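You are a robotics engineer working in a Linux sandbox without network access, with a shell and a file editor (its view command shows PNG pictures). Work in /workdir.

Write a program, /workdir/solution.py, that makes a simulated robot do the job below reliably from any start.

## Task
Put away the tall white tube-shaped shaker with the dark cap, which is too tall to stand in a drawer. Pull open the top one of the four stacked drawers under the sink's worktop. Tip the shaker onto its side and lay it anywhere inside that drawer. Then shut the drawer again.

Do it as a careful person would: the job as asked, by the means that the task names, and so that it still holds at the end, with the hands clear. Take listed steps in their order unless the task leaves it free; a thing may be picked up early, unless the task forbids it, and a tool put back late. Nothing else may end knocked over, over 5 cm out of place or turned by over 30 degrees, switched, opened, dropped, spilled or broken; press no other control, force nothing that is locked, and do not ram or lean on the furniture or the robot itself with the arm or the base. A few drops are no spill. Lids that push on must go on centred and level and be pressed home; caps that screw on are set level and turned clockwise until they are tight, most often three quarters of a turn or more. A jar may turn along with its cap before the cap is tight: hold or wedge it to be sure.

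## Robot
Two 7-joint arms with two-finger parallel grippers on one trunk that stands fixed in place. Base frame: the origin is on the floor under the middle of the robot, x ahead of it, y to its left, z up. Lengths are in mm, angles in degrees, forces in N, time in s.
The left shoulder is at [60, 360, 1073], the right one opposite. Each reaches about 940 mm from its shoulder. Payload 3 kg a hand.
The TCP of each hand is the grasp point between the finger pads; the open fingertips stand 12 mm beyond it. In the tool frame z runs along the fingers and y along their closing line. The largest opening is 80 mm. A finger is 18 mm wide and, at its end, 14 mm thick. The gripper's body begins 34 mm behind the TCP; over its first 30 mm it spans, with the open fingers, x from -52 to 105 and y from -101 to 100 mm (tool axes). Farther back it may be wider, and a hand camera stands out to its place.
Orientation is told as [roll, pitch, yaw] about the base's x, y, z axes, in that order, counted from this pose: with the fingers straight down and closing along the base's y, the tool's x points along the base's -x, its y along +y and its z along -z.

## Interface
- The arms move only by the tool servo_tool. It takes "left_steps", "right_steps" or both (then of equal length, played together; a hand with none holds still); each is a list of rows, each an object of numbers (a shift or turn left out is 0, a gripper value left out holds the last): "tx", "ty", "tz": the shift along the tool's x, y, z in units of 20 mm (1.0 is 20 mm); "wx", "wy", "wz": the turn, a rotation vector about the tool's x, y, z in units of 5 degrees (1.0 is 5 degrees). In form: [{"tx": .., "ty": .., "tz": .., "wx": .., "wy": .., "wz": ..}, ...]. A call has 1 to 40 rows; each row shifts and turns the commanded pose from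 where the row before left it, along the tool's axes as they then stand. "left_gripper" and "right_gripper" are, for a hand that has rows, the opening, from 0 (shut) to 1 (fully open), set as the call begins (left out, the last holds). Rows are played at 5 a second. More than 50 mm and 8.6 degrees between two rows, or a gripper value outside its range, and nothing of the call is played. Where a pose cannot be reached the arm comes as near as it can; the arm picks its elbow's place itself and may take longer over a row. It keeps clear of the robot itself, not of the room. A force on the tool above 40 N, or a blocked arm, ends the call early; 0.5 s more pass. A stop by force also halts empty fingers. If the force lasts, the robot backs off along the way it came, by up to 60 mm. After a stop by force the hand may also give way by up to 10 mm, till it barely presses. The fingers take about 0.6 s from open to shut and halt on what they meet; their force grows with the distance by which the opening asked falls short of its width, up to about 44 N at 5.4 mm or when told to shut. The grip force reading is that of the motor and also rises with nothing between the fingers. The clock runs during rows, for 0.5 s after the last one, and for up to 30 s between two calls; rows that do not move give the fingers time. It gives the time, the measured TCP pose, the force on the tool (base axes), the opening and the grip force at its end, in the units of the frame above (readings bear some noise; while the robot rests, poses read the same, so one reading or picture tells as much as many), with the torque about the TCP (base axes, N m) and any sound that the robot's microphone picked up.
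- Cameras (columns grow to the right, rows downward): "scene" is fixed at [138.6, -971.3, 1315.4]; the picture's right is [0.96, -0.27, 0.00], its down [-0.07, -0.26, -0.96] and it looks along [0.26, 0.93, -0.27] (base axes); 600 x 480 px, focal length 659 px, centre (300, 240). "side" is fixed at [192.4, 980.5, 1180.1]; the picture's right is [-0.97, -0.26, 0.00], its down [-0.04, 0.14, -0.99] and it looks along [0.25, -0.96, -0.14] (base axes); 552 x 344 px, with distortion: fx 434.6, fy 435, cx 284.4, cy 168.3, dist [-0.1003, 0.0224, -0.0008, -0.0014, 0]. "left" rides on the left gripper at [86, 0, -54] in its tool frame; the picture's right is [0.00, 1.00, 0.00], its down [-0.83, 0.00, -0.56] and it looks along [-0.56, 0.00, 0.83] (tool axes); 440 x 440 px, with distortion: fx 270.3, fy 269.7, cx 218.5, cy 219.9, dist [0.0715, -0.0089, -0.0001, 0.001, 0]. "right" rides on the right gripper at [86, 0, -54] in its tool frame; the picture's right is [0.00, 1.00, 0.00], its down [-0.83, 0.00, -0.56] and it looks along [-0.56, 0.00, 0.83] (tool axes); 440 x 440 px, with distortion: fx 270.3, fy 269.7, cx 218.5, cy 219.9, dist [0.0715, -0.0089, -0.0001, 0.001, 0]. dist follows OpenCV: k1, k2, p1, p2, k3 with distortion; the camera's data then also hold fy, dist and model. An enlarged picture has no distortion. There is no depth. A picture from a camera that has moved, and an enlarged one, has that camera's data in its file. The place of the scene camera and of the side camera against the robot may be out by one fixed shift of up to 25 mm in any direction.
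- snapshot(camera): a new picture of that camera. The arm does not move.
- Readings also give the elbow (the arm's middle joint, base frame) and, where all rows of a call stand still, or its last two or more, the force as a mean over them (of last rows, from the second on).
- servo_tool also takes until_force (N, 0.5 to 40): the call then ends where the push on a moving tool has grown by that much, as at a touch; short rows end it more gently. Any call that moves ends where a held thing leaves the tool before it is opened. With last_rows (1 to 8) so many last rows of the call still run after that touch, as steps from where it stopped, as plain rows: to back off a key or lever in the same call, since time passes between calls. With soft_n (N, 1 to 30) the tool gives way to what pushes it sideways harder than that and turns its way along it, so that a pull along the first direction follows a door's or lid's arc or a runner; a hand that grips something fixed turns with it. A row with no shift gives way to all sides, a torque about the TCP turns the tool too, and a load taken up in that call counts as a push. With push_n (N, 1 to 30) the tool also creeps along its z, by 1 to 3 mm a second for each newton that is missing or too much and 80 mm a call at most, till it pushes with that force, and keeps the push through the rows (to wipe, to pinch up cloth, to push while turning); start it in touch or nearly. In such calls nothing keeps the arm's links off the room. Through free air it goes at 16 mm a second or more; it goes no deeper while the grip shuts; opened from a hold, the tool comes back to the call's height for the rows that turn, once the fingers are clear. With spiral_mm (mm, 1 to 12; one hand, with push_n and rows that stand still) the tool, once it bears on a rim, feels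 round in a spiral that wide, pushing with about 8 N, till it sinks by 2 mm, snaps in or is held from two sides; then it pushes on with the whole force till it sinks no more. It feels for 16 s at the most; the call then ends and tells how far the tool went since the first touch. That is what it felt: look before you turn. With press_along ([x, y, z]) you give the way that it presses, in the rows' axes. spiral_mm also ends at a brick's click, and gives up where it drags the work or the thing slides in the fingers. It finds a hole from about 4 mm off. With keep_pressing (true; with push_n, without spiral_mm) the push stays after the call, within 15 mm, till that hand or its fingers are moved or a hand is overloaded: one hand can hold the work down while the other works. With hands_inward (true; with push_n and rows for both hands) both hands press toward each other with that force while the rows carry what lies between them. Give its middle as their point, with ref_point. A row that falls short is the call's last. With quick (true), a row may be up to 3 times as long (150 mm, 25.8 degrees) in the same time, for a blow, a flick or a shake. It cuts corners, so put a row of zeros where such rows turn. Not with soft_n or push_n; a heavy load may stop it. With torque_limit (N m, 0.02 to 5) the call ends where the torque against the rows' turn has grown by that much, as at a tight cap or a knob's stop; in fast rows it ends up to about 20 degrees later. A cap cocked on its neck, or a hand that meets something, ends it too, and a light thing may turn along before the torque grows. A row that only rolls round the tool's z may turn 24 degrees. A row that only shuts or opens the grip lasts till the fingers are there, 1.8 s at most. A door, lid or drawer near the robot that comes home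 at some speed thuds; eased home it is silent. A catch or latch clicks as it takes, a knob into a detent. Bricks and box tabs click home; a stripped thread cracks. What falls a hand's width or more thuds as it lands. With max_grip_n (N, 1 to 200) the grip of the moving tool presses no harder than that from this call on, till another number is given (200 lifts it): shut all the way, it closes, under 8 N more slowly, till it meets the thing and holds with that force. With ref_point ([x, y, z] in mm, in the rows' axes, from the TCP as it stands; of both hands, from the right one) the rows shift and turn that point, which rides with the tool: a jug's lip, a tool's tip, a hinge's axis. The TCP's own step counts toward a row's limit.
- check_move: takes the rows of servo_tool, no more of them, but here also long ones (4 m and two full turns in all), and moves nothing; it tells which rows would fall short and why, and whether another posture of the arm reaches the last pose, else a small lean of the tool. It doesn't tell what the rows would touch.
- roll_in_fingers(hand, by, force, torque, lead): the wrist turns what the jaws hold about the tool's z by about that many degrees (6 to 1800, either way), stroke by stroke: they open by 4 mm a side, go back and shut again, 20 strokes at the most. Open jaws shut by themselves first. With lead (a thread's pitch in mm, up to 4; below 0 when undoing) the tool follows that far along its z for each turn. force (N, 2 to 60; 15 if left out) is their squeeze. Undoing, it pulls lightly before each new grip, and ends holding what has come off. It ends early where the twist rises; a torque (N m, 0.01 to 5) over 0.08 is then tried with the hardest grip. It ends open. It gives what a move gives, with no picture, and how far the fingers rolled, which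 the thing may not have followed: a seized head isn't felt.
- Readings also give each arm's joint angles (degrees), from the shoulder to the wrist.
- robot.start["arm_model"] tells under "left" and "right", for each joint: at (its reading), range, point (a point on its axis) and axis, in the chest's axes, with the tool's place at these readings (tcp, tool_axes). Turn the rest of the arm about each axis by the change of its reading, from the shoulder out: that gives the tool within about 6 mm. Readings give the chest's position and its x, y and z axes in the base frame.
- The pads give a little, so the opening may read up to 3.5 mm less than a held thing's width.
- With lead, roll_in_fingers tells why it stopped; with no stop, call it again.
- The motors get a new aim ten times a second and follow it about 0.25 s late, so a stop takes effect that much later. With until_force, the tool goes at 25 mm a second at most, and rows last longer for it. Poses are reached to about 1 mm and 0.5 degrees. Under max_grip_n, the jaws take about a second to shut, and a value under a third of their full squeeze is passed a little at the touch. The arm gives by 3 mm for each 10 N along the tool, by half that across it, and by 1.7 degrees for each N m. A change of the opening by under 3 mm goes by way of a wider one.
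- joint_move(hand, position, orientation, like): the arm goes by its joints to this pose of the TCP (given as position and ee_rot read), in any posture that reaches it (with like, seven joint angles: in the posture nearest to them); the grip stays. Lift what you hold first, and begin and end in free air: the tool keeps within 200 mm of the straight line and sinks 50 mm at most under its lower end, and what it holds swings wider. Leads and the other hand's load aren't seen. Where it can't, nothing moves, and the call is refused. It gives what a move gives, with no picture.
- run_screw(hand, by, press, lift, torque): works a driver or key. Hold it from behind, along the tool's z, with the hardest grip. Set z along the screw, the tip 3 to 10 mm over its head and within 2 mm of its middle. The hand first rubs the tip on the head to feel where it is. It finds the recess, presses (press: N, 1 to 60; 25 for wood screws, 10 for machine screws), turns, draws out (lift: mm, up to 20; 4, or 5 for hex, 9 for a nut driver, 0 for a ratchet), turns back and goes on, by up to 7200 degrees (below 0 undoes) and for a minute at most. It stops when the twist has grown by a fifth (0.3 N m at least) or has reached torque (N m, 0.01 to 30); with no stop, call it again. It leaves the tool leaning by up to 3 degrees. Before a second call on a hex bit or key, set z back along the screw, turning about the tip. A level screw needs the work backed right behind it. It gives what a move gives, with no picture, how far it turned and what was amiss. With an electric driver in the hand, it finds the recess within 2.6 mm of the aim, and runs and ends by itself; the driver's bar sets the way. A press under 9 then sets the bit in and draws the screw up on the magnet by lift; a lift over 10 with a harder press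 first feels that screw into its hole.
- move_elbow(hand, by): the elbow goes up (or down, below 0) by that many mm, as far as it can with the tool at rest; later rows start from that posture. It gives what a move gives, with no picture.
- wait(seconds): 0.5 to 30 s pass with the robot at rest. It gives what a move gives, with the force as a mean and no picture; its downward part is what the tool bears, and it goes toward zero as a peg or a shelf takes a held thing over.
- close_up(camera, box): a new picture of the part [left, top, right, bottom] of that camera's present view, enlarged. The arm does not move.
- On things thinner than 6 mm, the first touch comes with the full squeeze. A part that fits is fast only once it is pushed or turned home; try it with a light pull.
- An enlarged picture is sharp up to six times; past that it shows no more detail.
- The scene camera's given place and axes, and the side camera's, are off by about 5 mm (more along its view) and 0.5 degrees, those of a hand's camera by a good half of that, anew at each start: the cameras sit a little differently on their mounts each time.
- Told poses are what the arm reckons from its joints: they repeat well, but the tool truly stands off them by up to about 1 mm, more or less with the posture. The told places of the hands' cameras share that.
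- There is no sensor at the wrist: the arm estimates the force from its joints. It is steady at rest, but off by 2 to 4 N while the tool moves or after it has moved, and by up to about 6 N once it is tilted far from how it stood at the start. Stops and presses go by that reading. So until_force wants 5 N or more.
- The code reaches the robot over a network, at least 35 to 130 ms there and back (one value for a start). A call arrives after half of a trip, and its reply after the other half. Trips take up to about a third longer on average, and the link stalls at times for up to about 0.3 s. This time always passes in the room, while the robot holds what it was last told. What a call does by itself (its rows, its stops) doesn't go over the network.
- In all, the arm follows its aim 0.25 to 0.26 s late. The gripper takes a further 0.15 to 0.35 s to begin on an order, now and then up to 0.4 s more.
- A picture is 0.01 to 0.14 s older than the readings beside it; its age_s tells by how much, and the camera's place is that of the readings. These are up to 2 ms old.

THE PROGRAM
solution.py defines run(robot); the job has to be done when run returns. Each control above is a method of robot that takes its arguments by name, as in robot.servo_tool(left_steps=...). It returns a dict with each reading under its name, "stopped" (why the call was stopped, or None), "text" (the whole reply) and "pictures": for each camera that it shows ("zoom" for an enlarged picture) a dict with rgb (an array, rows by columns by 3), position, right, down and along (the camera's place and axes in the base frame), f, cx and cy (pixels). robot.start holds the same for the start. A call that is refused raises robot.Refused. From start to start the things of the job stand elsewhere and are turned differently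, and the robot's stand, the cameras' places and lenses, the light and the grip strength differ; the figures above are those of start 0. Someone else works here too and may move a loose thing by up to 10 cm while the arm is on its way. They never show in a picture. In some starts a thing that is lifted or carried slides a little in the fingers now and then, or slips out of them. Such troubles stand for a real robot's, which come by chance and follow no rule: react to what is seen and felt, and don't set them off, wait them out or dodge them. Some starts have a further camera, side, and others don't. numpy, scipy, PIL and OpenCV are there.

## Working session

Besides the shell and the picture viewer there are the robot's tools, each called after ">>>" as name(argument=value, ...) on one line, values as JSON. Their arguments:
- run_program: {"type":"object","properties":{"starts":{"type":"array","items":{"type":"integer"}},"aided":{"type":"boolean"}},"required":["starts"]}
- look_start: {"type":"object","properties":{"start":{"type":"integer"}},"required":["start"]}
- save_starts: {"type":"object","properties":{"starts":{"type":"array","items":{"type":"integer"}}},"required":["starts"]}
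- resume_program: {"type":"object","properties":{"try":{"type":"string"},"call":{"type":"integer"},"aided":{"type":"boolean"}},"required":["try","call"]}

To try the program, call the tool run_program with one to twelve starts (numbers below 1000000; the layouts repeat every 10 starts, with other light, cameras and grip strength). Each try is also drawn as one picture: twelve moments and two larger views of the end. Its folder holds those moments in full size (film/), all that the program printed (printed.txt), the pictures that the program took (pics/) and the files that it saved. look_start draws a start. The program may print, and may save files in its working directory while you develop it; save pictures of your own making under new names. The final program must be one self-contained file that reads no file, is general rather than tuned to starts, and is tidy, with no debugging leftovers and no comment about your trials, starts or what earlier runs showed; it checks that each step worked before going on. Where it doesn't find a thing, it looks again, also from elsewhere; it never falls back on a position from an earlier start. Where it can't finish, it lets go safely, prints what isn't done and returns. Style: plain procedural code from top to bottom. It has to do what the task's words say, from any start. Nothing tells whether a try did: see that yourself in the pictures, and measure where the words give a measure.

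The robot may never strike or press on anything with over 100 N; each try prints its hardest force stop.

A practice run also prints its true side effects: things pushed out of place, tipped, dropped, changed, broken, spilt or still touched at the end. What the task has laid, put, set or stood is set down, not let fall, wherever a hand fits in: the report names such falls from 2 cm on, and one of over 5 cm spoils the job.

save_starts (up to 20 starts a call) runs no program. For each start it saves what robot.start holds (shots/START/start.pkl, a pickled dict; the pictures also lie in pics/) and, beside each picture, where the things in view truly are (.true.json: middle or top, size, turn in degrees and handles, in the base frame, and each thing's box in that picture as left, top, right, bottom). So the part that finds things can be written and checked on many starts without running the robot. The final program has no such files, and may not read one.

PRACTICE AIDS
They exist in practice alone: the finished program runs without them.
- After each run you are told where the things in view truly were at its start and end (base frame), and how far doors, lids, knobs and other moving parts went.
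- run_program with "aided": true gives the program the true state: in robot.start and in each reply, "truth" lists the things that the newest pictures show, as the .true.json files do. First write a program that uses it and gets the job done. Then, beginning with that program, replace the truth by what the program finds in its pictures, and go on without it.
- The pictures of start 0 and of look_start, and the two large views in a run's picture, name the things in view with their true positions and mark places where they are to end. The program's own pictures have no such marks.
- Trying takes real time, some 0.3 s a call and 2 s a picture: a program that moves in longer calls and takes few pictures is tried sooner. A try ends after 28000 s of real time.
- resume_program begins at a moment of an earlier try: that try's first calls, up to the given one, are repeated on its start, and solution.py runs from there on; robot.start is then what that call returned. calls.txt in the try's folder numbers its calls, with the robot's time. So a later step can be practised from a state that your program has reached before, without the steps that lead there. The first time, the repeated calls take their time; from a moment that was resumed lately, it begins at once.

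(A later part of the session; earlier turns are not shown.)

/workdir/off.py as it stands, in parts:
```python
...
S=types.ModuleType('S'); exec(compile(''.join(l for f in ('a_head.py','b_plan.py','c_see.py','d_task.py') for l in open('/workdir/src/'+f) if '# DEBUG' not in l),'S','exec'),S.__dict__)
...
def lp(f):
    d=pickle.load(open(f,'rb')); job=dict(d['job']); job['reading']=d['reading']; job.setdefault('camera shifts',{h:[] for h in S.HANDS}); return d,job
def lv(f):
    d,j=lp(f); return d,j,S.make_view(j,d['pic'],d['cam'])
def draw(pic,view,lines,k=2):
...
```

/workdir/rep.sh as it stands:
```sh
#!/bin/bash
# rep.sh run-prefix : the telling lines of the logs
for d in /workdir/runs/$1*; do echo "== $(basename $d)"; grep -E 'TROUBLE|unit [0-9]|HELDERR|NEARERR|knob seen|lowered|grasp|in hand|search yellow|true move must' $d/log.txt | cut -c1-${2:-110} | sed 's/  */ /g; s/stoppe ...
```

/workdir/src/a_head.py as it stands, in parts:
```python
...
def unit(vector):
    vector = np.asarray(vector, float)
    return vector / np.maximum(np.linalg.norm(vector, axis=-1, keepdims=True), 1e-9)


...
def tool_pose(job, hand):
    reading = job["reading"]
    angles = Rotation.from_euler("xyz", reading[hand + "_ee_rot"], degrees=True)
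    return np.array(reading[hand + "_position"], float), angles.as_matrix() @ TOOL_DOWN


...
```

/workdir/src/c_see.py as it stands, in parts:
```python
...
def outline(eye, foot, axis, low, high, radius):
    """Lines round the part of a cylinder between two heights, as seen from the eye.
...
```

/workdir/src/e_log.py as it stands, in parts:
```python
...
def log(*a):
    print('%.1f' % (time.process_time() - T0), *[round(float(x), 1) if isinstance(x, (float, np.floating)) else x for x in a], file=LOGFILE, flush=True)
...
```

>>> run_program(starts=[30,31,32,33,34,35,36,37,38,39], aided=true)

```text
start 30: the program ran to its end; ended at 306 s after 182 calls; force stops 0; side effects: none; picture: runs/011_start30/film.png
truly, at the start (base frame, mm): top sink unit drawer middle [825.0, -29.0, 778.0], slid to 0.0 (shut 0.0, open 475.0); garlic powder shaker middle [731.0, 117.0, 994.0], turned 116.0 degrees; garlic shaker flip lid middle [732.0, 118.0, 1084.0], turned to -0.0 degrees (shut 0.0, open 135.0); garlic shaker cap middle [731.0, 117.0, 1071.0], turned 116.0 degrees; lid middle [800.0, -43.0, 993.0], turned 90.0 degrees; mustard jar middle [800.0, -43.0, 953.0], turned 90.0 degrees
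truly, at the end (base frame, mm): top sink unit drawer middle [825.0, -29.0, 778.0], slid to 0.4 (shut 0.0, open 475.0); garlic powder shaker middle [779.0, -23.0, 786.0], turned -140.0 degrees
truly, parts that move: top sink unit drawer slides from 0 (shut) to 475 (open) mm: 0 at the start, 0 to 298.7 on the way, 0.4 at the end; garlic shaker flip lid turns from 0 (shut) to 135 (open) degrees: -0 at the start, -0 to 0.1 on the way, 0 at the end; second sink unit drawer slides from 0 (shut) to 475 (open) mm: 0 at the start, 0 to 0 on the way, 0 at the end; third sink unit drawer slides from 0 (shut) to 475 (open) mm: 0 at the start, 0 to 0 on the way, 0 at the end
Trouble: joint_move was refused: it found no way there; nothing moved.
Trouble: joint_move was refused: it found no way there; nothing moved.
The shaker lies in the top drawer, and the drawer is shut.

start 31: the program ran to its end; ended at 264 s after 154 calls; force stops 0; side effects: none; picture: runs/011_start31/film.png
truly, at the start (base frame, mm): top sink unit drawer middle [875.0, -179.0, 778.0], slid to 0.0 (shut 0.0, open 475.0); garlic powder shaker middle [906.0, 27.0, 994.0], turned 41.0 degrees; garlic shaker flip lid middle [907.0, 26.0, 1084.0], turned to -0.0 degrees (shut 0.0, open 135.0); garlic shaker cap middle [906.0, 27.0, 1071.0], turned 41.0 degrees; lid middle [919.0, -280.0, 993.0], turned 90.0 degrees; mustard jar middle [919.0, -280.0, 953.0], turned 90.0 degrees
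truly, at the end (base frame, mm): top sink unit drawer middle [875.0, -179.0, 778.0], slid to 0.4 (shut 0.0, open 475.0); garlic powder shaker middle [830.0, -213.0, 786.0], turned -139.0 degrees
truly, parts that move: top sink unit drawer slides from 0 (shut) to 475 (open) mm: 0 at the start, 0 to 298 on the way, 0.4 at the end; garlic shaker flip lid turns from 0 (shut) to 135 (open) degrees: -0 at the start, -0 to -0 on the way, 0 at the end; second sink unit drawer slides from 0 (shut) to 475 (open) mm: 0 at the start, 0 to 0 on the way, 0 at the end; third sink unit drawer slides from 0 (shut) to 475 (open) mm: 0 at the start, 0 to 0 on the way, 0 at the end
Trouble: joint_move was refused: it found no way there; nothing moved.
The shaker lies in the top drawer, and the drawer is shut.

start 32: the program ran to its end; ended at 128 s after 77 calls; force stops 0; side effects: none; picture: runs/011_start32/film.png
truly, at the start (base frame, mm): top sink unit drawer middle [851.0, 669.0, 778.0], slid to 0.0 (shut 0.0, open 475.0); garlic powder shaker middle [767.0, 503.0, 994.0], turned 32.0 degrees
truly, at the end (base frame, mm): top sink unit drawer middle [851.0, 669.0, 778.0], slid to 0.0 (shut 0.0, open 475.0); garlic powder shaker middle [845.0, 586.0, 786.0], turned 89.0 degrees
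truly, parts that move: top sink unit drawer slides from 0 (shut) to 475 (open) mm: 0 at the start, 0 to 298.5 on the way, 0 at the end; garlic shaker flip lid turns from 0 (shut) to 135 (open) degrees: -0 at the start, -0 to -0 on the way, 0 at the end; second sink unit drawer slides from 0 (shut) to 475 (open) mm: 0 at the start, 0 to 0 on the way, 0 at the end; third sink unit drawer slides from 0 (shut) to 475 (open) mm: 0 at the start, 0 to 0 on the way, 0 at the end
The shaker lies in the top drawer, and the drawer is shut.

start 33: the program ran to its end; ended at 212 s after 123 calls; force stops 0; side effects: none; picture: runs/011_start33/film.png
truly, at the start (base frame, mm): top sink unit drawer middle [725.0, -129.0, 778.0], slid to 0.0 (shut 0.0, open 475.0); garlic powder shaker middle [856.0, 213.0, 994.0], turned 70.0 degrees; garlic shaker flip lid middle [857.0, 213.0, 1084.0], turned to -0.0 degrees (shut 0.0, open 135.0); garlic shaker cap middle [856.0, 213.0, 1071.0], turned 70.0 degrees; lid middle [888.0, -230.0, 993.0], turned 90.0 degrees; mustard jar middle [888.0, -230.0, 953.0], turned 90.0 degrees
truly, at the end (base frame, mm): top sink unit drawer middle [725.0, -129.0, 778.0], slid to 0.1 (shut 0.0, open 475.0); garlic powder shaker middle [661.0, -238.0, 786.0], turned 140.0 degrees
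truly, parts that move: top sink unit drawer slides from 0 (shut) to 475 (open) mm: 0 at the start, 0 to 299.2 on the way, 0.1 at the end; garlic shaker flip lid turns from 0 (shut) to 135 (open) degrees: -0 at the start, -0 to -0 on the way, 0 at the end; second sink unit drawer slides from 0 (shut) to 475 (open) mm: 0 at the start, 0 to 0 on the way, 0 at the end; third sink unit drawer slides from 0 (shut) to 475 (open) mm: 0 at the start, 0 to 0 on the way, 0 at the end; tap lever turns from 0 (shut) to 40 (open) degrees: -0 at the start, -0 to -0 on the way, -0 at the end; tap spout turns from 0 (shut) to 60 (open) degrees: 0 at the start, 0 to 0 on the way, 0 at the end
The shaker lies in the top drawer, and the drawer is shut.

start 34: the program ran to its end; ended at 265 s after 159 calls; force stops 0; side effects: none; picture: runs/011_start34/film.png
truly, at the start (base frame, mm): top sink unit drawer middle [775.0, -179.0, 778.0], slid to 0.0 (shut 0.0, open 475.0); garlic powder shaker middle [889.0, 70.0, 994.0], turned 36.0 degrees; lid middle [909.0, -280.0, 993.0], turned 90.0 degrees; garlic shaker flip lid middle [890.0, 69.0, 1084.0], turned to -0.0 degrees (shut 0.0, open 135.0); garlic shaker cap middle [889.0, 70.0, 1071.0], turned 36.0 degrees; mustard jar middle [909.0, -280.0, 953.0], turned 90.0 degrees
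truly, at the end (base frame, mm): top sink unit drawer middle [775.0, -179.0, 778.0], slid to 0.1 (shut 0.0, open 475.0); garlic powder shaker middle [708.0, -292.0, 786.0], turned 130.0 degrees
truly, parts that move: top sink unit drawer slides from 0 (shut) to 475 (open) mm: 0 at the start, 0 to 299.7 on the way, 0.1 at the end; garlic shaker flip lid turns from 0 (shut) to 135 (open) degrees: -0 at the start, -0 to -0 on the way, 0 at the end; second sink unit drawer slides from 0 (shut) to 475 (open) mm: 0 at the start, 0 to 0 on the way, 0 at the end; third sink unit drawer slides from 0 (shut) to 475 (open) mm: 0 at the start, 0 to 0 on the way, 0 at the end
Trouble: joint_move was refused: it found no way there; nothing moved.
The shaker lies in the top drawer, and the drawer is shut.

start 35: the program ran to its end; ended at 143 s after 81 calls; force stops 0; side effects: none; picture: runs/011_start35/film.png
truly, at the start (base frame, mm): top sink unit drawer middle [851.0, 669.0, 778.0], slid to 0.0 (shut 0.0, open 475.0); garlic powder shaker middle [767.0, 795.0, 994.0], turned 78.0 degrees
truly, at the end (base frame, mm): top sink unit drawer middle [851.0, 669.0, 778.0], slid to 0.0 (shut 0.0, open 475.0); garlic powder shaker middle [843.0, 630.0, 786.0], turned -89.0 degrees
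truly, parts that move: top sink unit drawer slides from 0 (shut) to 475 (open) mm: 0 at the start, 0 to 299.1 on the way, 0 at the end; garlic shaker flip lid turns from 0 (shut) to 135 (open) degrees: -0 at the start, -0 to -0 on the way, 0 at the end; second sink unit drawer slides from 0 (shut) to 475 (open) mm: 0 at the start, 0 to 0 on the way, 0 at the end; third sink unit drawer slides from 0 (shut) to 475 (open) mm: 0 at the start, 0 to 0 on the way, 0 at the end
The shaker lies in the top drawer, and the drawer is shut.

start 36: the program ran to its end; ended at 145 s after 86 calls; force stops 0; side effects: none; picture: runs/011_start36/film.png
truly, at the start (base frame, mm): top sink unit drawer middle [1075.0, -129.0, 778.0], slid to 0.0 (shut 0.0, open 475.0); garlic powder shaker middle [898.0, 24.0, 994.0], turned -22.0 degrees; garlic shaker flip lid middle [898.0, 23.0, 1084.0], turned to -0.0 degrees (shut 0.0, open 135.0); garlic shaker cap middle [898.0, 24.0, 1071.0], turned -22.0 degrees
truly, at the end (base frame, mm): top sink unit drawer middle [1075.0, -129.0, 778.0], slid to 0.0 (shut 0.0, open 475.0); garlic powder shaker middle [1023.0, -82.0, 786.0], turned -49.0 degrees
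truly, parts that move: top sink unit drawer slides from 0 (shut) to 475 (open) mm: 0 at the start, 0 to 299 on the way, 0 at the end; garlic shaker flip lid turns from 0 (shut) to 135 (open) degrees: -0 at the start, -0 to -0 on the way, -0 at the end; second sink unit drawer slides from 0 (shut) to 475 (open) mm: 0 at the start, 0 to 0 on the way, 0 at the end; third sink unit drawer slides from 0 (shut) to 475 (open) mm: 0 at the start, 0 to 0 on the way, 0 at the end
The shaker lies in the top drawer, and the drawer is shut.

start 37: the program ran to its end; ended at 222 s after 139 calls; force stops 0; side effects: none; picture: runs/011_start37/film.png
truly, at the start (base frame, mm): top sink unit drawer middle [775.0, -178.0, 778.0], slid to 0.0 (shut 0.0, open 475.0); garlic powder shaker middle [755.0, 147.0, 994.0], turned 123.0 degrees; garlic shaker flip lid middle [756.0, 148.0, 1084.0], turned to -0.0 degrees (shut 0.0, open 135.0); garlic shaker cap middle [755.0, 147.0, 1071.0], turned 123.0 degrees; lid middle [750.0, -86.0, 993.0], turned 90.0 degrees; mustard jar middle [750.0, -86.0, 953.0], turned 90.0 degrees
truly, at the end (base frame, mm): top sink unit drawer middle [775.0, -178.0, 778.0], slid to 0.1 (shut 0.0, open 475.0); garlic powder shaker middle [752.0, -200.0, 786.0], turned -140.0 degrees
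truly, parts that move: top sink unit drawer slides from 0 (shut) to 475 (open) mm: 0 at the start, 0 to 299.7 on the way, 0.1 at the end; garlic shaker flip lid turns from 0 (shut) to 135 (open) degrees: -0 at the start, -0 to -0 on the way, 0 at the end; second sink unit drawer slides from 0 (shut) to 475 (open) mm: 0 at the start, 0 to 0 on the way, 0 at the end; third sink unit drawer slides from 0 (shut) to 475 (open) mm: 0 at the start, 0 to 0 on the way, 0 at the end; tap spout turns from 0 (shut) to 60 (open) degrees: 0 at the start, 0 to 0 on the way, 0 at the end; tap lever turns from 0 (shut) to 40 (open) degrees: -0 at the start, -0 to -0 on the way, -0 at the end
The shaker lies in the top drawer, and the drawer is shut.

start 38: the program ran to its end; ended at 238 s after 145 calls; force stops 0; side effects: garlic shaker is still touched; picture: runs/011_start38/film.png
truly, at the start (base frame, mm): top sink unit drawer middle [705.0, -250.0, 778.0], slid to 0.0 (shut 0.0, open 475.0); garlic powder shaker middle [834.0, -139.0, 994.0], turned -39.0 degrees; lid middle [715.0, -205.0, 993.0], turned 45.0 degrees; garlic shaker flip lid middle [834.0, -140.0, 1084.0], turned to -0.0 degrees (shut 0.0, open 135.0); garlic shaker cap middle [834.0, -139.0, 1071.0], turned -39.0 degrees; mustard jar middle [715.0, -205.0, 953.0], turned 45.0 degrees
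truly, at the end (base frame, mm): top sink unit drawer middle [522.0, -68.0, 778.0], slid to 257.8 (shut 0.0, open 475.0); garlic powder shaker middle [833.0, -139.0, 1093.0], turned -40.0 degrees; top sink unit drawer inside top [569.0, -114.0, 760.0], turned -135.0 degrees; garlic shaker cap middle [845.0, -142.0, 1169.0], turned -40.0 degrees; garlic shaker flip lid middle [846.0, -144.0, 1182.0], turned to -0.0 degrees (shut 0.0, open 135.0); lid middle [715.0, -205.0, 993.0], turned 45.0 degrees; mustard jar middle [715.0, -205.0, 953.0], turned 45.0 degrees
truly, parts that move: top sink unit drawer slides from 0 (shut) to 475 (open) mm: 0 at the start, 0 to 257.8 on the way, 257.8 at the end; garlic shaker flip lid turns from 0 (shut) to 135 (open) degrees: -0 at the start, -0 to -0 on the way, -0 at the end; second sink unit drawer slides from 0 (shut) to 475 (open) mm: 0 at the start, 0 to 0 on the way, 0 at the end; third sink unit drawer slides from 0 (shut) to 475 (open) mm: 0 at the start, 0 to 0 on the way, 0 at the end
Trouble: the shaker did not come to rest at the right height.
Trouble: the shaker did not come to rest at the right height.
Trouble: the shaker did not come to rest at the right height.
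Trouble: the shaker did not come to rest at the right height.
Trouble: the shaker did not come to rest at the right height.
Trouble: the shaker did not come to rest at the right height.
Trouble: the shaker did not come to rest at the right height.
Trouble: the shaker did not come to rest at the right height.
Trouble: the shaker did not come to rest at the right height.
Trouble: the shaker did not come to rest at the right height.
Trouble: the shaker did not come to rest at the right height.
Trouble: the shaker did not come to rest at the right height.
Not done: lay the shaker in the drawer, shut the drawer.

start 39: the program ran to its end; ended at 265 s after 156 calls; force stops 0; side effects: none; picture: runs/011_start39/film.png
truly, at the start (base frame, mm): top sink unit drawer middle [925.0, -128.0, 778.0], slid to 0.0 (shut 0.0, open 475.0); garlic powder shaker middle [898.0, 173.0, 994.0], turned -93.0 degrees; lid middle [900.0, -193.0, 993.0], turned 90.0 degrees; garlic shaker flip lid middle [897.0, 173.0, 1084.0], turned to -0.0 degrees (shut 0.0, open 135.0); garlic shaker cap middle [898.0, 173.0, 1071.0], turned -93.0 degrees; mustard jar middle [900.0, -193.0, 953.0], turned 90.0 degrees
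truly, at the end (base frame, mm): top sink unit drawer middle [925.0, -128.0, 778.0], slid to 0.5 (shut 0.0, open 475.0); garlic powder shaker middle [834.0, -148.0, 786.0], turned -40.0 degrees
truly, parts that move: top sink unit drawer slides from 0 (shut) to 475 (open) mm: 0 at the start, 0 to 298.1 on the way, 0.5 at the end; garlic shaker flip lid turns from 0 (shut) to 135 (open) degrees: -0 at the start, -0 to -0 on the way, 0 at the end; second sink unit drawer slides from 0 (shut) to 475 (open) mm: 0 at the start, 0 to 0 on the way, 0 at the end; third sink unit drawer slides from 0 (shut) to 475 (open) mm: 0 at the start, 0 to 0 on the way, 0 at the end
Trouble: joint_move was refused: it found no way there; nothing moved.
Trouble: joint_move was refused: it found no way there; nothing moved.
Trouble: joint_move was refused: it found no way there; nothing moved.
The shaker lies in the top drawer, and the drawer is shut.
```

```bash
cd /workdir && grep -v 'picture\|pads' runs/011_start38/log.txt | cut -c1-190 | sed -n '/grasp/,$p' | head -70; for n in 30 31 34 39; do echo == $n; grep -B3 -A1 TROUBLE runs/011_start$n/log.txt | cut -c1-170; done
```

```text
10.8 grasp right 250.0 1.0 12.0 120.0 [ 0.9 -0.3 -0.2]
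11.0 search yellow 1 True 910.0 [236.9 168.6 910. ] [  0.   0. 100.] 0.69
11.2 search orange 2 True 910.0 [419.8 156.3 910. ] [  0.   0. 100.] 0.29
11.2    NEARERR [-0.5 -0.9 -2.4] jar [-1.2 -3.3]
11.2    91.7 servo_tool right {'right_steps': 5} [ 782.6 -122.6 1040.5] gap 80.2 0.0 [0.1, 0.9, 1.2] 
11.4 search yellow 1 True 910.0 [237.4 168.5 910. ] [  0.   0. 100.] 0.73
11.6 search orange 2 True 910.0 [255.3 182.4 910. ] [  0.   0. 100.] 0.23
11.6    NEARERR [-0.4 -0.6 -2. ] jar [-1.2 -3.3]
11.6    93.9 servo_tool right {'right_steps': 5} [ 830.5 -137.5 1029. ] gap 80.2 0.0 [-1.3, 1.2, 1.4] 
11.6    96.5 servo_tool right {'right_steps': 7, 'right_gripper': 0.0, 'max_grip_n': 200} [ 830.4 -137.1 1029.7] gap 53.2 26.9 [-0.4, 1.1, 1.8] 
11.7    98.0 servo_tool right {'right_steps': 4} [ 830.4 -137.1 1060. ] gap 53.2 27.2 [-1.0, 0.1, -0.3] 
11.7    true move garlic powder shaker [834.0, -139.0, 994.0] [834.0, -139.0, 1024.0] 0
12.1 in hand [-46.2  -3.9   8.7] 0.54
12.1    held [-155.8    0.    57. ] [ 93.5   0.  -35.5]
12.1    true held [-116.6   -0.2   28.8] [ 97.8   0.1 -21. ] HELDERR 48.3
12.8 plan where the shaker was 37 38.6 right 0 [ 30.3  30.1 -15.7  88.  -88.4  26.6 -71.2] True
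12.8    105.9 servo_tool right {'right_steps': 5, 'until_force': 8} [ 834.2 -138.9 1060.6] gap 53.2 26.8 [-0.2, 0.0, 1.8] 
12.8 lowered [  0.1  -0.5 -15.3] [ 239.6  169.2 1060.6] None True
12.8    107.3 servo_tool right {'right_steps': 4} [ 834.4 -138.8 1105.7] gap 53.2 27.2 [-0.7, 0.8, 0.9] 
12.8 TROUBLE the shaker did not come to rest at the right height
12.8    110.9 wait right {'seconds': 3} [ 834.3 -138.6 1106.2] gap 53.2 27.5 [-0.7, 0.6, 1.3] 
12.8    true move garlic powder shaker [834.0, -138.0, 1024.0] [833.0, -139.0, 1070.0] 9
13.3 in hand [-0.2 -0.4  0.2] 0.67
13.3    held [-156.     0.    57.1] [ 93.4   0.  -35.7]
13.3    true held [-116.3    1.    29.8] [ 97.7  -0.2 -21.4] HELDERR 48.2
14.2 plan where the shaker was 35 36.1 right 0 [ 28.   29.9 -12.7  87.8 -89.2  27.5 -71.6] True
14.2    119.5 servo_tool right {'right_steps': 5, 'until_force': 8} [ 833.9 -139.3 1061.4] gap 53.2 27.1 [0.3, 0.2, 0.9] 
14.2 lowered [ -0.6  -0.8 -14.7] [ 239.7  168.7 1061.4] None True
14.2    120.9 servo_tool right {'right_steps': 4} [ 834.8 -139.2 1105.3] gap 53.2 27.1 [0.2, 0.3, 0.6] 
14.2 TROUBLE the shaker did not come to rest at the right height
14.2    124.5 wait right {'seconds': 3} [ 834.7 -138.9 1105.2] gap 53.2 26.8 [-0.5, 0.2, 1.3] 
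14.6 in hand [-22.4  -0.4   0.1] 0.68
14.6    held [-177.     0.    65.1] [ 93.3   0.  -35.9]
14.6    true held [-116.4    1.3   29.6] [ 97.6  -0.6 -21.6] HELDERR 70.3
15.4 plan where the shaker was 36 36.5 right 0 [ 27.2  28.5 -11.6  87.3 -86.2  27.8 -75.7] True
15.4    132.9 servo_tool right {'right_steps': 5, 'until_force': 8} [ 834.8 -137.9 1083.4] gap 53.2 27.0 [-0.2, 0.9, 0.6] 
15.4 lowered [ -0.    0.7 -15.2] [ 239.3  170.4 1083.4] None True
15.4    134.4 servo_tool right {'right_steps': 4} [ 834.2 -138.6 1127.7] gap 53.2 26.9 [-0.3, 0.2, 1.0] 
15.4 TROUBLE the shaker did not come to rest at the right height
15.4    138.0 wait right {'seconds': 3} [ 834.1 -138.6 1127.7] gap 53.2 26.8 [-0.7, 0.7, 0.6] 
15.4    true move garlic powder shaker [833.0, -139.0, 1069.0] [833.0, -138.0, 1092.0] 9
15.9 in hand [-0.5  0.2  0. ] 0.71
15.9    held [-177.4    0.    65.7] [ 93.3   0.  -36. ]
15.9    true held [-116.    -1.1   28.9] [ 97.8   1.  -20.7] HELDERR 71.5
16.9 plan where the shaker was 39 36.1 right 0 [ 27.   28.4 -11.4  87.3 -86.1  27.9 -75.9] True
16.9    145.4 servo_tool right {'right_steps': 5, 'until_force': 8} [ 834.9 -138.5 1084.1] gap 53.2 27.2 [-0.3, 1.7, 1.8] 
16.9 lowered [  0.3   0.  -15. ] [ 239.8  170.  1084.1] None True
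16.9    146.8 servo_tool right {'right_steps': 4} [ 834.3 -138.8 1128.7] gap 53.2 27.2 [0.1, 0.3, 0.6] 
16.9 TROUBLE the shaker did not come to rest at the right height
16.9    150.4 wait right {'seconds': 3} [ 834.3 -138.7 1128.4] gap 53.2 27.1 [0.6, 0.3, 0.8] 
17.4 in hand [ 0.2 -0.2 -0.1] 0.72
17.4    held [-177.4    0.    65.2] [ 93.3   0.  -35.9]
17.4    true held [-115.7   -0.9   29. ] [ 97.8   0.8 -21.1] HELDERR 71.5
18.3 plan where the shaker was 36 36.1 right 0 [ 26.9  28.4 -11.3  87.3 -86.4  28.  -75.7] True
18.4    157.8 servo_tool right {'right_steps': 5, 'until_force': 8} [ 835.6 -139.5 1084.3] gap 53.2 27.2 [-0.2, 1.5, 1.4] 
18.4 lowered [  0.8  -0.9 -14.7] [ 241.   169.8 1084.3] None True
18.4    159.2 servo_tool right {'right_steps': 4} [ 834.2 -138.  1128.9] gap 53.2 26.6 [0.0, 0.2, -0.3] 
18.4 TROUBLE the shaker did not come to rest at the right height
18.4    162.8 wait right {'seconds': 3} [ 834.2 -137.8 1128.7] gap 53.2 27.9 [0.0, 0.3, -0.1] 
18.8 in hand [-0.4  0.2  0. ] 0.72
18.8    held [-177.7    0.    65.5] [ 93.3   0.  -35.9]
18.8    true held [-115.7    0.6   30.1] [ 97.6  -0.1 -21.8] HELDERR 71.4
19.6 plan where the shaker was 35 36.0 right 0 [ 26.7  28.4 -11.   87.3 -86.4  28.1 -75.7] True
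19.6    170.0 servo_tool right {'right_steps': 5, 'until_force': 8} [ 834.9 -138.8 1085.1] gap 53.2 27.0 [0.6, 1.1, 2.9] 
19.6 lowered [  0.3  -0.3 -14.3] [ 240.   169.8 1085.1] None True
19.6    171.4 servo_tool right {'right_steps': 4} [ 834.9 -139.4 1129.1] gap 53.2 27.0 [0.9, 1.9, -1.5] 
19.6 TROUBLE the shaker did not come to rest at the right height
19.6    175.0 wait right {'seconds': 3} [ 834.8 -139.2 1129. ] gap 53.2 26.4 [0.7, 1.4, -0.7] 
20.3 plan where the shaker was 34 36.1 right 0 [ 26.6  28.3 -10.8  87.3 -86.5  28.1 -75.7] True
20.3    181.3 servo_tool right {'right_steps': 5, 'until_force': 8} [ 834.3 -138.5 1084.8] gap 53.2 26.6 [1.0, 1.3, 0.4] 
== 30
6.7 knob seen left -299.3 -300.7 -4.3 0.60
6.7    86.3 servo_tool left {'left_steps': 7, 'left_gripper': 1.0} [242.4 -24.2 814.5] gap 80.1 0.0 [1.8, 1.0, -2.5] 
7.0 plan a viewpoint 611 13.2 left 8 [ 72.2 -82.6 -21.9 148.3 -61.7  83.5 -29.7] True
7.0 TROUBLE joint_move was refused: it found no way there; nothing moved
7.0    94.8 wait right {'seconds': 3} [ 417.7 -349.3 1323.1] gap 80.1 0.1 [1.0, -1.8, 0.7] 
--
21.1 knob seen right -0.6 0.8 -3.6 0.75
21.1    254.2 servo_tool right {'right_steps': 7, 'right_gripper': 1.0} [543.  -29.5 806.4] gap 80.1 0.1 [-1.2, -2.6, 0.5] 
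21.5 plan a viewpoint 104 20.1 right 4 [ 42.7 -77.4 -16.6 153.4 -37.6  57.6 -52.1] True
21.5 TROUBLE joint_move was refused: it found no way there; nothing moved
21.5    264.9 wait right {'seconds': 3} [ 426.7 -209.4 1262.4] gap 80.1 0.1 [0.1, -1.4, 1.0] 
== 31
18.2 knob seen left -0.3 -4.9 -1.3 0.71
18.3    210.8 servo_tool left {'left_steps': 7, 'left_gripper': 1.0} [ 590.7 -173.2  804.5] gap 80.0 0.1 [1.4, -1.6, -1.3] 
18.6 plan a viewpoint 186 23.4 left 8 [ 49.5 -80.  -19.1 153.2 -44.9  59.9 -45.8] True
18.6 TROUBLE joint_move was refused: it found no way there; nothing moved
18.6    222.4 wait right {'seconds': 3} [ 427.2 -372.2 1319.4] gap 80.0 0.0 [0.1, -0.9, 1.3] 
== 34
18.9 knob seen left -152.6 -151.0 2.3 0.91
18.9    206.6 servo_tool left {'left_steps': 7, 'left_gripper': 1.0} [ 360.7 -156.7  832.1] gap 79.9 0.1 [0.5, -0.9, 0.9] 
19.3 plan a viewpoint 217 21.4 left 8 [ 50.4 -81.9 -19.5 153.3 -40.6  61.6 -53.3] True
19.3 TROUBLE joint_move was refused: it found no way there; nothing moved
19.3    216.6 wait right {'seconds': 3} [ 422.9 -363.3 1312.6] gap 79.9 0.1 [-1.6, 1.1, 0.9] 
== 39
7.9 knob seen left -298.4 -302.9 -1.9 0.74
8.0    58.2 servo_tool left {'left_steps': 7, 'left_gripper': 1.0} [ 342.3 -120.5  804.9] gap 80.0 0.1 [-0.2, 2.0, 0.3] 
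8.2 plan a viewpoint 203 20.6 left 8 [ 52.3 -78.6 -19.4 152.1 -50.9  63.  -37.9] True
8.2 TROUBLE joint_move was refused: it found no way there; nothing moved
8.2    67.2 wait right {'seconds': 3} [ 426.5 -369.9 1324.4] gap 80.0 0.1 [-0.5, 0.3, 0.5] 
--
24.1 knob seen left -0.5 -6.7 -0.4 0.73
24.1    203.9 servo_tool left {'left_steps': 7, 'left_gripper': 1.0} [ 641.8 -125.4  804.4] gap 80.0 0.1 [0.2, 4.0, 0.2] 
24.5 plan a viewpoint 228 23.0 left 8 [ 41.3 -75.5 -16.1 153.3 -41.5  55.5 -44.8] True
24.5 TROUBLE joint_move was refused: it found no way there; nothing moved
24.5    215.5 wait right {'seconds': 3} [ 426.5 -369.9 1324. ] gap 80.0 0.1 [-0.8, -0.2, 2.1] 
24.5    217.5 servo_tool left {'left_steps': 7, 'left_gripper': 1.0} [ 460.8  227.5 1270.5] gap 80.0 0.1 [-0.2, 2.3, -1.1] 
24.5    219.1 servo_tool left {'left_steps': 5} [ 408.9  218.  1316. ] gap 80.0 0.1 [0.2, 1.2, -1.2] 
24.7 plan a viewpoint 909 4.3 left 8 [ 54.6 -79.3 -19.9 151.8 -52.7  64.8 -36.6] True
24.8 TROUBLE joint_move was refused: it found no way there; nothing moved
24.8    223.1 wait right {'seconds': 3} [ 426.5 -369.9 1323.9] gap 80.0 0.1 [0.3, -0.2, 2.5] 
```

```bash
cd /workdir && ./rep.sh 011_start3[0-79]
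```

```text
== 011_start30
unit 4 [593.7 -25.4 -0.1] [267.6 109.7];unit 4 [593.6 -25.6 -0.1] [275. 218.4];S 2  [135.3 145.]  1.19;K left -0.0 -3.4 -3.2 0.72;K left -148.9 -151.5 -3.6 0.73;K left -148.9 -149.0 -3.7 0.70;K left -299.3 -300.7 -4.3 0.60;TROUBLE joint_move was refused: it found no way there; nothing moved;K right -299.3 -300.6 -3.2 0.63;K right -299.3 -300.1 -3.4 0.59;S 2  [137.4 143.3]  1.21;grasp left 280.0 1.0 0.0 90.0 [1. 0.2 0. ];S 1  [135.2 141.5]  0.89;NEARERR [ 0. 0.9 -2.2] jar [ 0.9 -3.8];S 1  [135.4 141.7]  0.74;NEARERR [ 0. 0.8 -1.9] jar [ 0.9 -3.8];in hand [-27.4 1.9 3.2] 0.62;true held [-89.5 0.1 3.4] [100. 0. -0.] HELDERR 27.7;in hand [ 0.4 -1.7 8.4] 0.36;true held [-90. 0. 4.7] [100. 0.5 -0.4] HELDERR 31.3;in hand [0.3 0.8 0.9] 0.52;true held [-89.6 -0.7 9.5] [100. 1. -0.6] HELDERR 33.4;lowered [ 0.7 -0.3 7.1] [-124.6 -0.3 795.7] ;S 2 False 760.0 [-58.7 -61.9 787. ] [-64.4 76.5 0. ] 1.42;K left -299.3 -299.6 -4.1 0.61;K left -152.2 -153.8 -3.4 0.72;K right -152.2 -149.2 -4.1 0.71;K right -0.6 0.8 -3.6 0.75;TROUBLE joint_move was refused: it found no way there; nothing moved;K left -0.6 -0.4 -3.1 0.75;K left 1.1 -1.1 -3.4 0.75;
== 011_start31
unit 4 [ 646.9 -179.4 0.2] [322.7 61.2];unit 4 [ 645.6 -178.1 -0.1] [251.9 153.5];S 2  [258.8 205.4]  1.18;K left -0.0 -3.4 -1.5 0.72;K left -149.3 -152.2 -3.3 0.70;K left -149.3 -150.3 -1.3 0.72;K left -298.7 -299.7 -1.3 0.74;S 2  [260.7 206.7]  1.16;grasp left 280.0 1.0 0.0 90.0 [1. 0.2 0. ];S 1  [261. 205.7]  0.78;NEARERR [-0. 0.2 1. ] jar [ 0.4 -0.5];S 1  [260.2 205.8]  0.77;NEARERR [ 0. -0. 0.3] jar [0.9 0.1];in hand [-27.9 -1. 2. ] 0.54;true held [-121.9 1.9 1.1] [100. -1.6 -0.2] HELDERR 5.6;in hand [-1.4 -1.8 -1.7] 0.51;true held [-121.5 1.6 0.3] [100. -1.3 0.4] HELDERR 3.8;lowered [ 0.5 -0. 0.4] [-130.3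 -0. 787.7] ;S 2 False 760.0 [-56.7 -99.3 787. ] [-64.8 76.2 0. ] 0.99;K left -298.7 -300.3 -1.1 0.74;K left -150.8 -152.3 -1.1 0.74;K left -150.8 -155.2 -2.4 0.70;K left -0.3 -4.9 -1.3 0.71;TROUBLE joint_move was refused: it found no way there; nothing moved;K right -0.3 -3.4 -0.9 0.56;K right -0.0 -3.8 -1.2 0.59;
== 011_start32
unit 4 [690.7 497.1 45. ] [201.5 61.7];unit 4 [687.5 504.4 45.4] [113.1 157.4];S 2  [ 50.7 -56.8]  1.32;K left -0.0 2.4 1.2 0.73;K left -298.8 -296.8 3.8 0.77;S 2  [ 52.1 -54.5]  1.26;grasp left 320.0 1.0 0.0 90.0 [0.6 0.8 0. ];S 1  [ 54.7 -56.7]  0.76;NEARERR [ 0. -0.8 -0. ] jar [2.9 4. ];S 1  [ 53.6 -57.2]  0.72;NEARERR [-0. -0.5 -1.2] jar [2.8 3.1];in hand [-0.8 -0.4 -0.7] 0.67;true held [-90.1 -0.2 3. ] [100. -0. 0.] HELDERR 2.2;in hand [-1.4 -1.8 -2.6] 0.55;true held [-89.1 2. 4.2] [100. -1.7 -0.4] HELDERR 9.9;lowered [-0.4 0.4 0.6] [-132.8 -49.4 789.6] ;S 2 False 760.0 [ -69.5 -114. 787. ] [-100. -0.3 0. ] 0.94;K left -298.8 -297.8 3.7 0.77;K left -0.4 0.9 0.6 0.77;
== 011_start33
unit 4 [ 495. -125.5 -0.3] [237.5 90.4];unit 4 [ 495.9 -127.6 -0. ] [264.3 194.4];S 2  [358. 345.]  1.10;K left -0.0 -2.5 -2.1 0.66;K left -149.1 -151.7 -2.0 0.71;K left -149.1 -153.3 -1.0 0.51;K left -299.2 -303.7 0.8 0.58;S 2  [359.4 342.]  1.14;grasp left 300.0 1.0 0.0 90.0 [0.8 0.6 0. ];S 1  [357.3 337.9]  0.86;NEARERR [ 0. 1. -3.8] jar [0.7 1.6];S 1  [358. 339.2]  0.88;NEARERR [-0. 0.4 -2.5] jar [0.9 1.4];in hand [-1.6 1.4 -1.7] 0.56;true held [-89.6 0.4 4.7] [100. 0. 0.] HELDERR 4.4;in hand [1.6 2.4 4.2] 0.70;true held [-90.9 -0.3 10.9] [99.9 0.3 -4.4] HELDERR 1.8;in hand [ 0.6 0.7 -1.2] 0.75;true held [-90.9 1.1 9.6] [100. -0.3 -1.8] HELDERR 2.7;lowered [1.2 0.2 3. ] [-134. -99.8 795.9] ;S 2 False 760.0 [-188.1 -176.2 787. ] [64. 76.8 0. ] 0.91;K left -299.2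 -303.6 -0.1 0.62;K left -150.6 -154.9 -1.4 0.55;K left -150.6 -153.7 -1.2 0.73;K left 0.4 -2.2 -1.2 0.69;
== 011_start34
unit 4 [ 553.2 -175.6 -0.1] [278.4 73. ];unit 4 [ 545.9 -178.8 0.1] [269.8 132.5];S 2  [342. 251.]  0.99;K left -0.0 -2.7 0.7 0.66;K left -149.2 -151.3 1.2 0.73;K left -149.2 -152.5 1.7 0.50;K left -299.6 -279.7 -7.1 0.41;K left -279.7 -302.9 2.0 0.47;K left -302.7 -300.4 -8.6 0.39;S 2  [346.1 252.3]  1.13;grasp left 280.0 1.0 0.0 90.0 [1. 0.2 0. ];S 1  [339.8 248.3]  0.83;NEARERR [ 0. -0.8 -3.5] jar [1.5 0. ];S 1  [340.8 248.3]  0.82;NEARERR [-0. -0.5 -2.5] jar [ 1.2 -0.1];in hand [-7.1 2.8 -0. ] 0.51;true held [-90.3 0.6 3.9] [100. -0.2 0.5] HELDERR 7.2;in hand [ 7.5 -1.7 0.2] 0.72;true held [-92.5 0.5 3.2] [100. -0.5 0.3] HELDERR 2.8;in hand [-1.9 -0.1 -0.9] 0.68;true held [-92.5 -0.2 2.3] [100. 0.3 0.5] HELDERR 1.7;lowered [ 0.1 -0.7 -0.4] [-136.6 -100.7 789.3] ;S 2 False 760.0 [-200.6 -167.3 787. ] [76.6 64.3 0. ] 0.76;K left -302.7 -305.3 3.1 0.92;K left -152.6 -151.0 2.3 0.91;TROUBLE joint_move was refused: it found no way there; nothing moved;K left -152.6 -152.3 1.3 0.77;K left -3.1 -3.2 1.4 0.66;
== 011_start35
unit 4 [686.3 508.6 44.7] [205.4 63.4];unit 4 [687.2 503.8 45.1] [146.4 156.6];S 2  [252.3 145.7]  1.22;K left -0.0 2.5 0.0 0.79;K left -299.2 -295.6 1.9 0.82;S 2  [251.2 148.2]  1.14;grasp left 330.0 1.0 0.0 90.0 [0.4 0.9 0. ];S 1  [261.8 149.3]  0.79;NEARERR [ 0. -0.8 -0.8] jar [-6.2 -9.7];S 1  [261. 148.5]  0.80;NEARERR [ 0. -0.3 -1.8] jar [-6.4 -9.5];in hand [-29. -0.4 -2.4] 0.30;true held [-116.1 -5.5 3.8] [99.9 4.2 -1.1] HELDERR 9.0;in hand [0.4 4.5 9.2] 0.68;true held [-116.4 -5.3 3.3] [99.9 4.9 -1.1] HELDERR 18.1;in hand [ 1.2 -0.4 -0.6] 0.74;true held [-116.9 -3.8 4.5] [99.9 3.7 -1.5] HELDERR 14.9;lowered [ 0.2 0.6 -4. ] [-126.6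 0.3 789.4] ;S 2 False 760.0 [-42.3 -81.7 787. ] [-100. -0.3 0. ] 1.14;K left -299.2 -297.4 1.9 0.82;K left 0.4 2.0 1.1 0.80;
== 011_start36
unit 4 [ 851.2 -133.7 -0. ] [174.8 72.3];unit 4 [ 845. -128.1 -0. ] [155.7 144. ];S 2  [ 51.2 151.3]  1.37;K right -0.0 -2.6 -0.1 0.80;K right -299.5 -302.9 -0.6 0.81;S 2  [ 51.3 151.4]  1.37;grasp left 210.0 1.0 0.0 90.0 [ 0.6 -0.8 0. ];S 1  [ 51.8 154.7]  0.88;NEARERR [ 0. -0.5 -2.8] jar None;S 1  [ 52.2 153.6]  0.82;NEARERR [-0. -0.2 -1.7] jar None;in hand [ 1.1 -0.4 -0.6] 0.84;true held [-90.1 -0. 2.5] [100. -0.2 0. ] HELDERR 2.8;in hand [-0.3 0. -0.3] 0.83;true held [-89.1 -0. 3.7] [100. -0.5 -0.6] HELDERR 4.0;lowered [ 1. -1.1 1.2] [-130.5 48.9 789.4] ;S 2 False 760.0 [-54.8 99.6 787. ] [-76.8 -64. 0. ] 1.44;K right -299.5 -302.3 -0.2 0.90;K right -0.3 -2.7 0.0 0.88;
== 011_start37
unit 4 [ 545. -178.5 -0. ] [254.9 42.3];unit 4 [ 545.8 -179.1 -0. ] [286.1 144.8];S 2  [206.9 329.]  0.90;K left -0.0 -3.4 -1.1 0.71;K left -148.2 -150.5 -0.6 0.79;K left -148.2 -150.6 -1.8 0.56;K left -299.5 -301.8 -0.9 0.48;S 2  [207.8 329.7]  0.89;grasp left 280.0 1.0 0.0 90.0 [1. 0.2 0. ];S 1  [208.4 325.9]  0.88;NEARERR [ 0. 0.2 -0.7] jar [-0.9 -2.5];S 1  [207.8 325.5]  0.90;NEARERR [ 0. 0.4 -1.4] jar [-1. -2.5];in hand [-26. 1.7 0.9] 0.55;true held [-110.9 -0.3 3.1] [100. 0. 0.] HELDERR 5.5;in hand [-2.1 2. 5.3] 0.77;true held [-116.9 -1. 21.2] [ 99.2 0.7 -12.3] HELDERR 3.1;in hand [-0.5 -0.3 7. ] 0.68;true held [-114.9 -0. 35.2] [ 97.1 -0.3 -23.9] HELDERR 3.0;in hand [ 0.1 -0.4 0.1] 0.67;true held [-115. -1.3 33.3] [ 97.3 0.8 -23. ] HELDERR 2.0;lowered [-0.1 0.2 1.7] [-123.6 0.2 794. ] ;S 2 False 760.0 [-38.5 -85.8 787. ] [-64.4 76.5 0. ] 0.90;K left -299.5 -302.3 -1.1 0.40;K left -150.8 -153.9 1.6 0.45;K left -150.8 -154.2 -1.2 0.67;K left 0.4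 -4.4 0.4 0.69;
== 011_start39
unit 4 [694.7 166.6 0.1] [181.5 61.9];unit 4 [697.6 164.3 0.1] [231.8 43.9];unit 6 [ 695.1 -128.9 -0.1] [422.4 119.6];unit 6 [ 696.7 -128.9 -0.2] [397.9 229. ];S 2  [201.4 302.4]  1.07;K left -0.0 -5.6 -0.7 0.72;K left -298.4 -302.9 -1.9 0.74;TROUBLE joint_move was refused: it found no way there; nothing moved;K left -298.4 -300.6 -1.2 0.72;K left -298.4 -301.1 -0.9 0.72;S 2  [200.5 300.9]  1.07;grasp left 290.0 1.0 0.0 90.0 [0.9 0.4 0. ];S 1  [198.5 301.1]  0.84;NEARERR [-0. 0.4 -2.4] jar [3.1 0.2];S 1  [199.9 301.7]  0.81;NEARERR [-0. 0.4 -0.9] jar [ 2.6 -0.5];in hand [-29.1 0.9 -2.2] 0.41;true held [-115.1 -0.8 2.7] [100. 0.5 0.8] HELDERR 5.9;in hand [ 7.7 -1.3 4.5] 0.60;true held [-113.6 -1.2 8.6] [99.9 0.8 -3.8] HELDERR 3.1;in hand [-0.9 -1. 4.7] 0.49;true held [-111.9 1.2 20.9] [ 98.9 0.1 -14.5] HELDERR 6.1;in hand [-3.2 5.5 12.6] 0.42;true held [-111.1 0. 38.1] [ 96. -0.5 -27.8] HELDERR 8.2;lowered [ 0.4 -0.3 4.7] [-134. -0.3 792.8] ;S 2 False 760.0 [-213.8 -86.6 787. ] [64. 76.8 0. ] 1.45;K left -298.4 -303.8 -1.3 0.76;K left -0.5 -6.7 -0.4 0.73;TROUBLE joint_move was refused: it found no way there; nothing moved;TROUBLE joint_move was refused: it found no way there; nothing moved;K right -0.5 -2.9 -0.1 0.69;K right -0.1 -3.5 0.1 0.70;
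```

```bash
cd /workdir && cat > held.py <<'E'
from off import *
def cases(pat):
    """(own pkl, other pkl, true held) for each in-hand look in aided runs"""
    out=[]
    for r in sorted(glob.glob(pat)):
        pics=[]
        for l in open(r+'/log.txt'):
            w=l.split()
            if w[1]=='picture': pics.append(f'{r}/{int(w[2]):02d}_{w[3]}.pkl')
            if w[1]=='in' and w[2]=='hand':
                d,j=lp(pics[-1]); T=d['truth']
                if 'garlic shaker cap' not in T: continue
                c,t=[np.array(T[n]['centre']) for n in ('garlic powder shaker','garlic shaker cap')]; a=S.unit(t-c); p,R=S.tool_pose(j,j['hand'])
                out.append((pics[-2],pics[-1],((c-84*a-p)@R,a@R)))
    return out
if __name__=='__main__':
    ims=[]
    for own,oth,t in [cases('runs/011_start'+n)[k] for n,k in (('30',0),('30',1),('38',0),('35',1))]:
        for f in (own,oth):
            d,j,v=lv(f); p,R=S.tool_pose(j,j['hand'])
            L=[l for z in S.SHAKER_ZONES for l in S.outline(v['eye'],(p+R@t[0])[None],(R@t[1])[None],*z[2:])]
            ims.append(draw(d['pic'],v,L,1))
    cv2.imwrite('v/a.png',np.vstack([np.hstack(ims[0::2]),np.hstack(ims[1::2])]))
E
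python3 held.py
```

```text
(no output)
```

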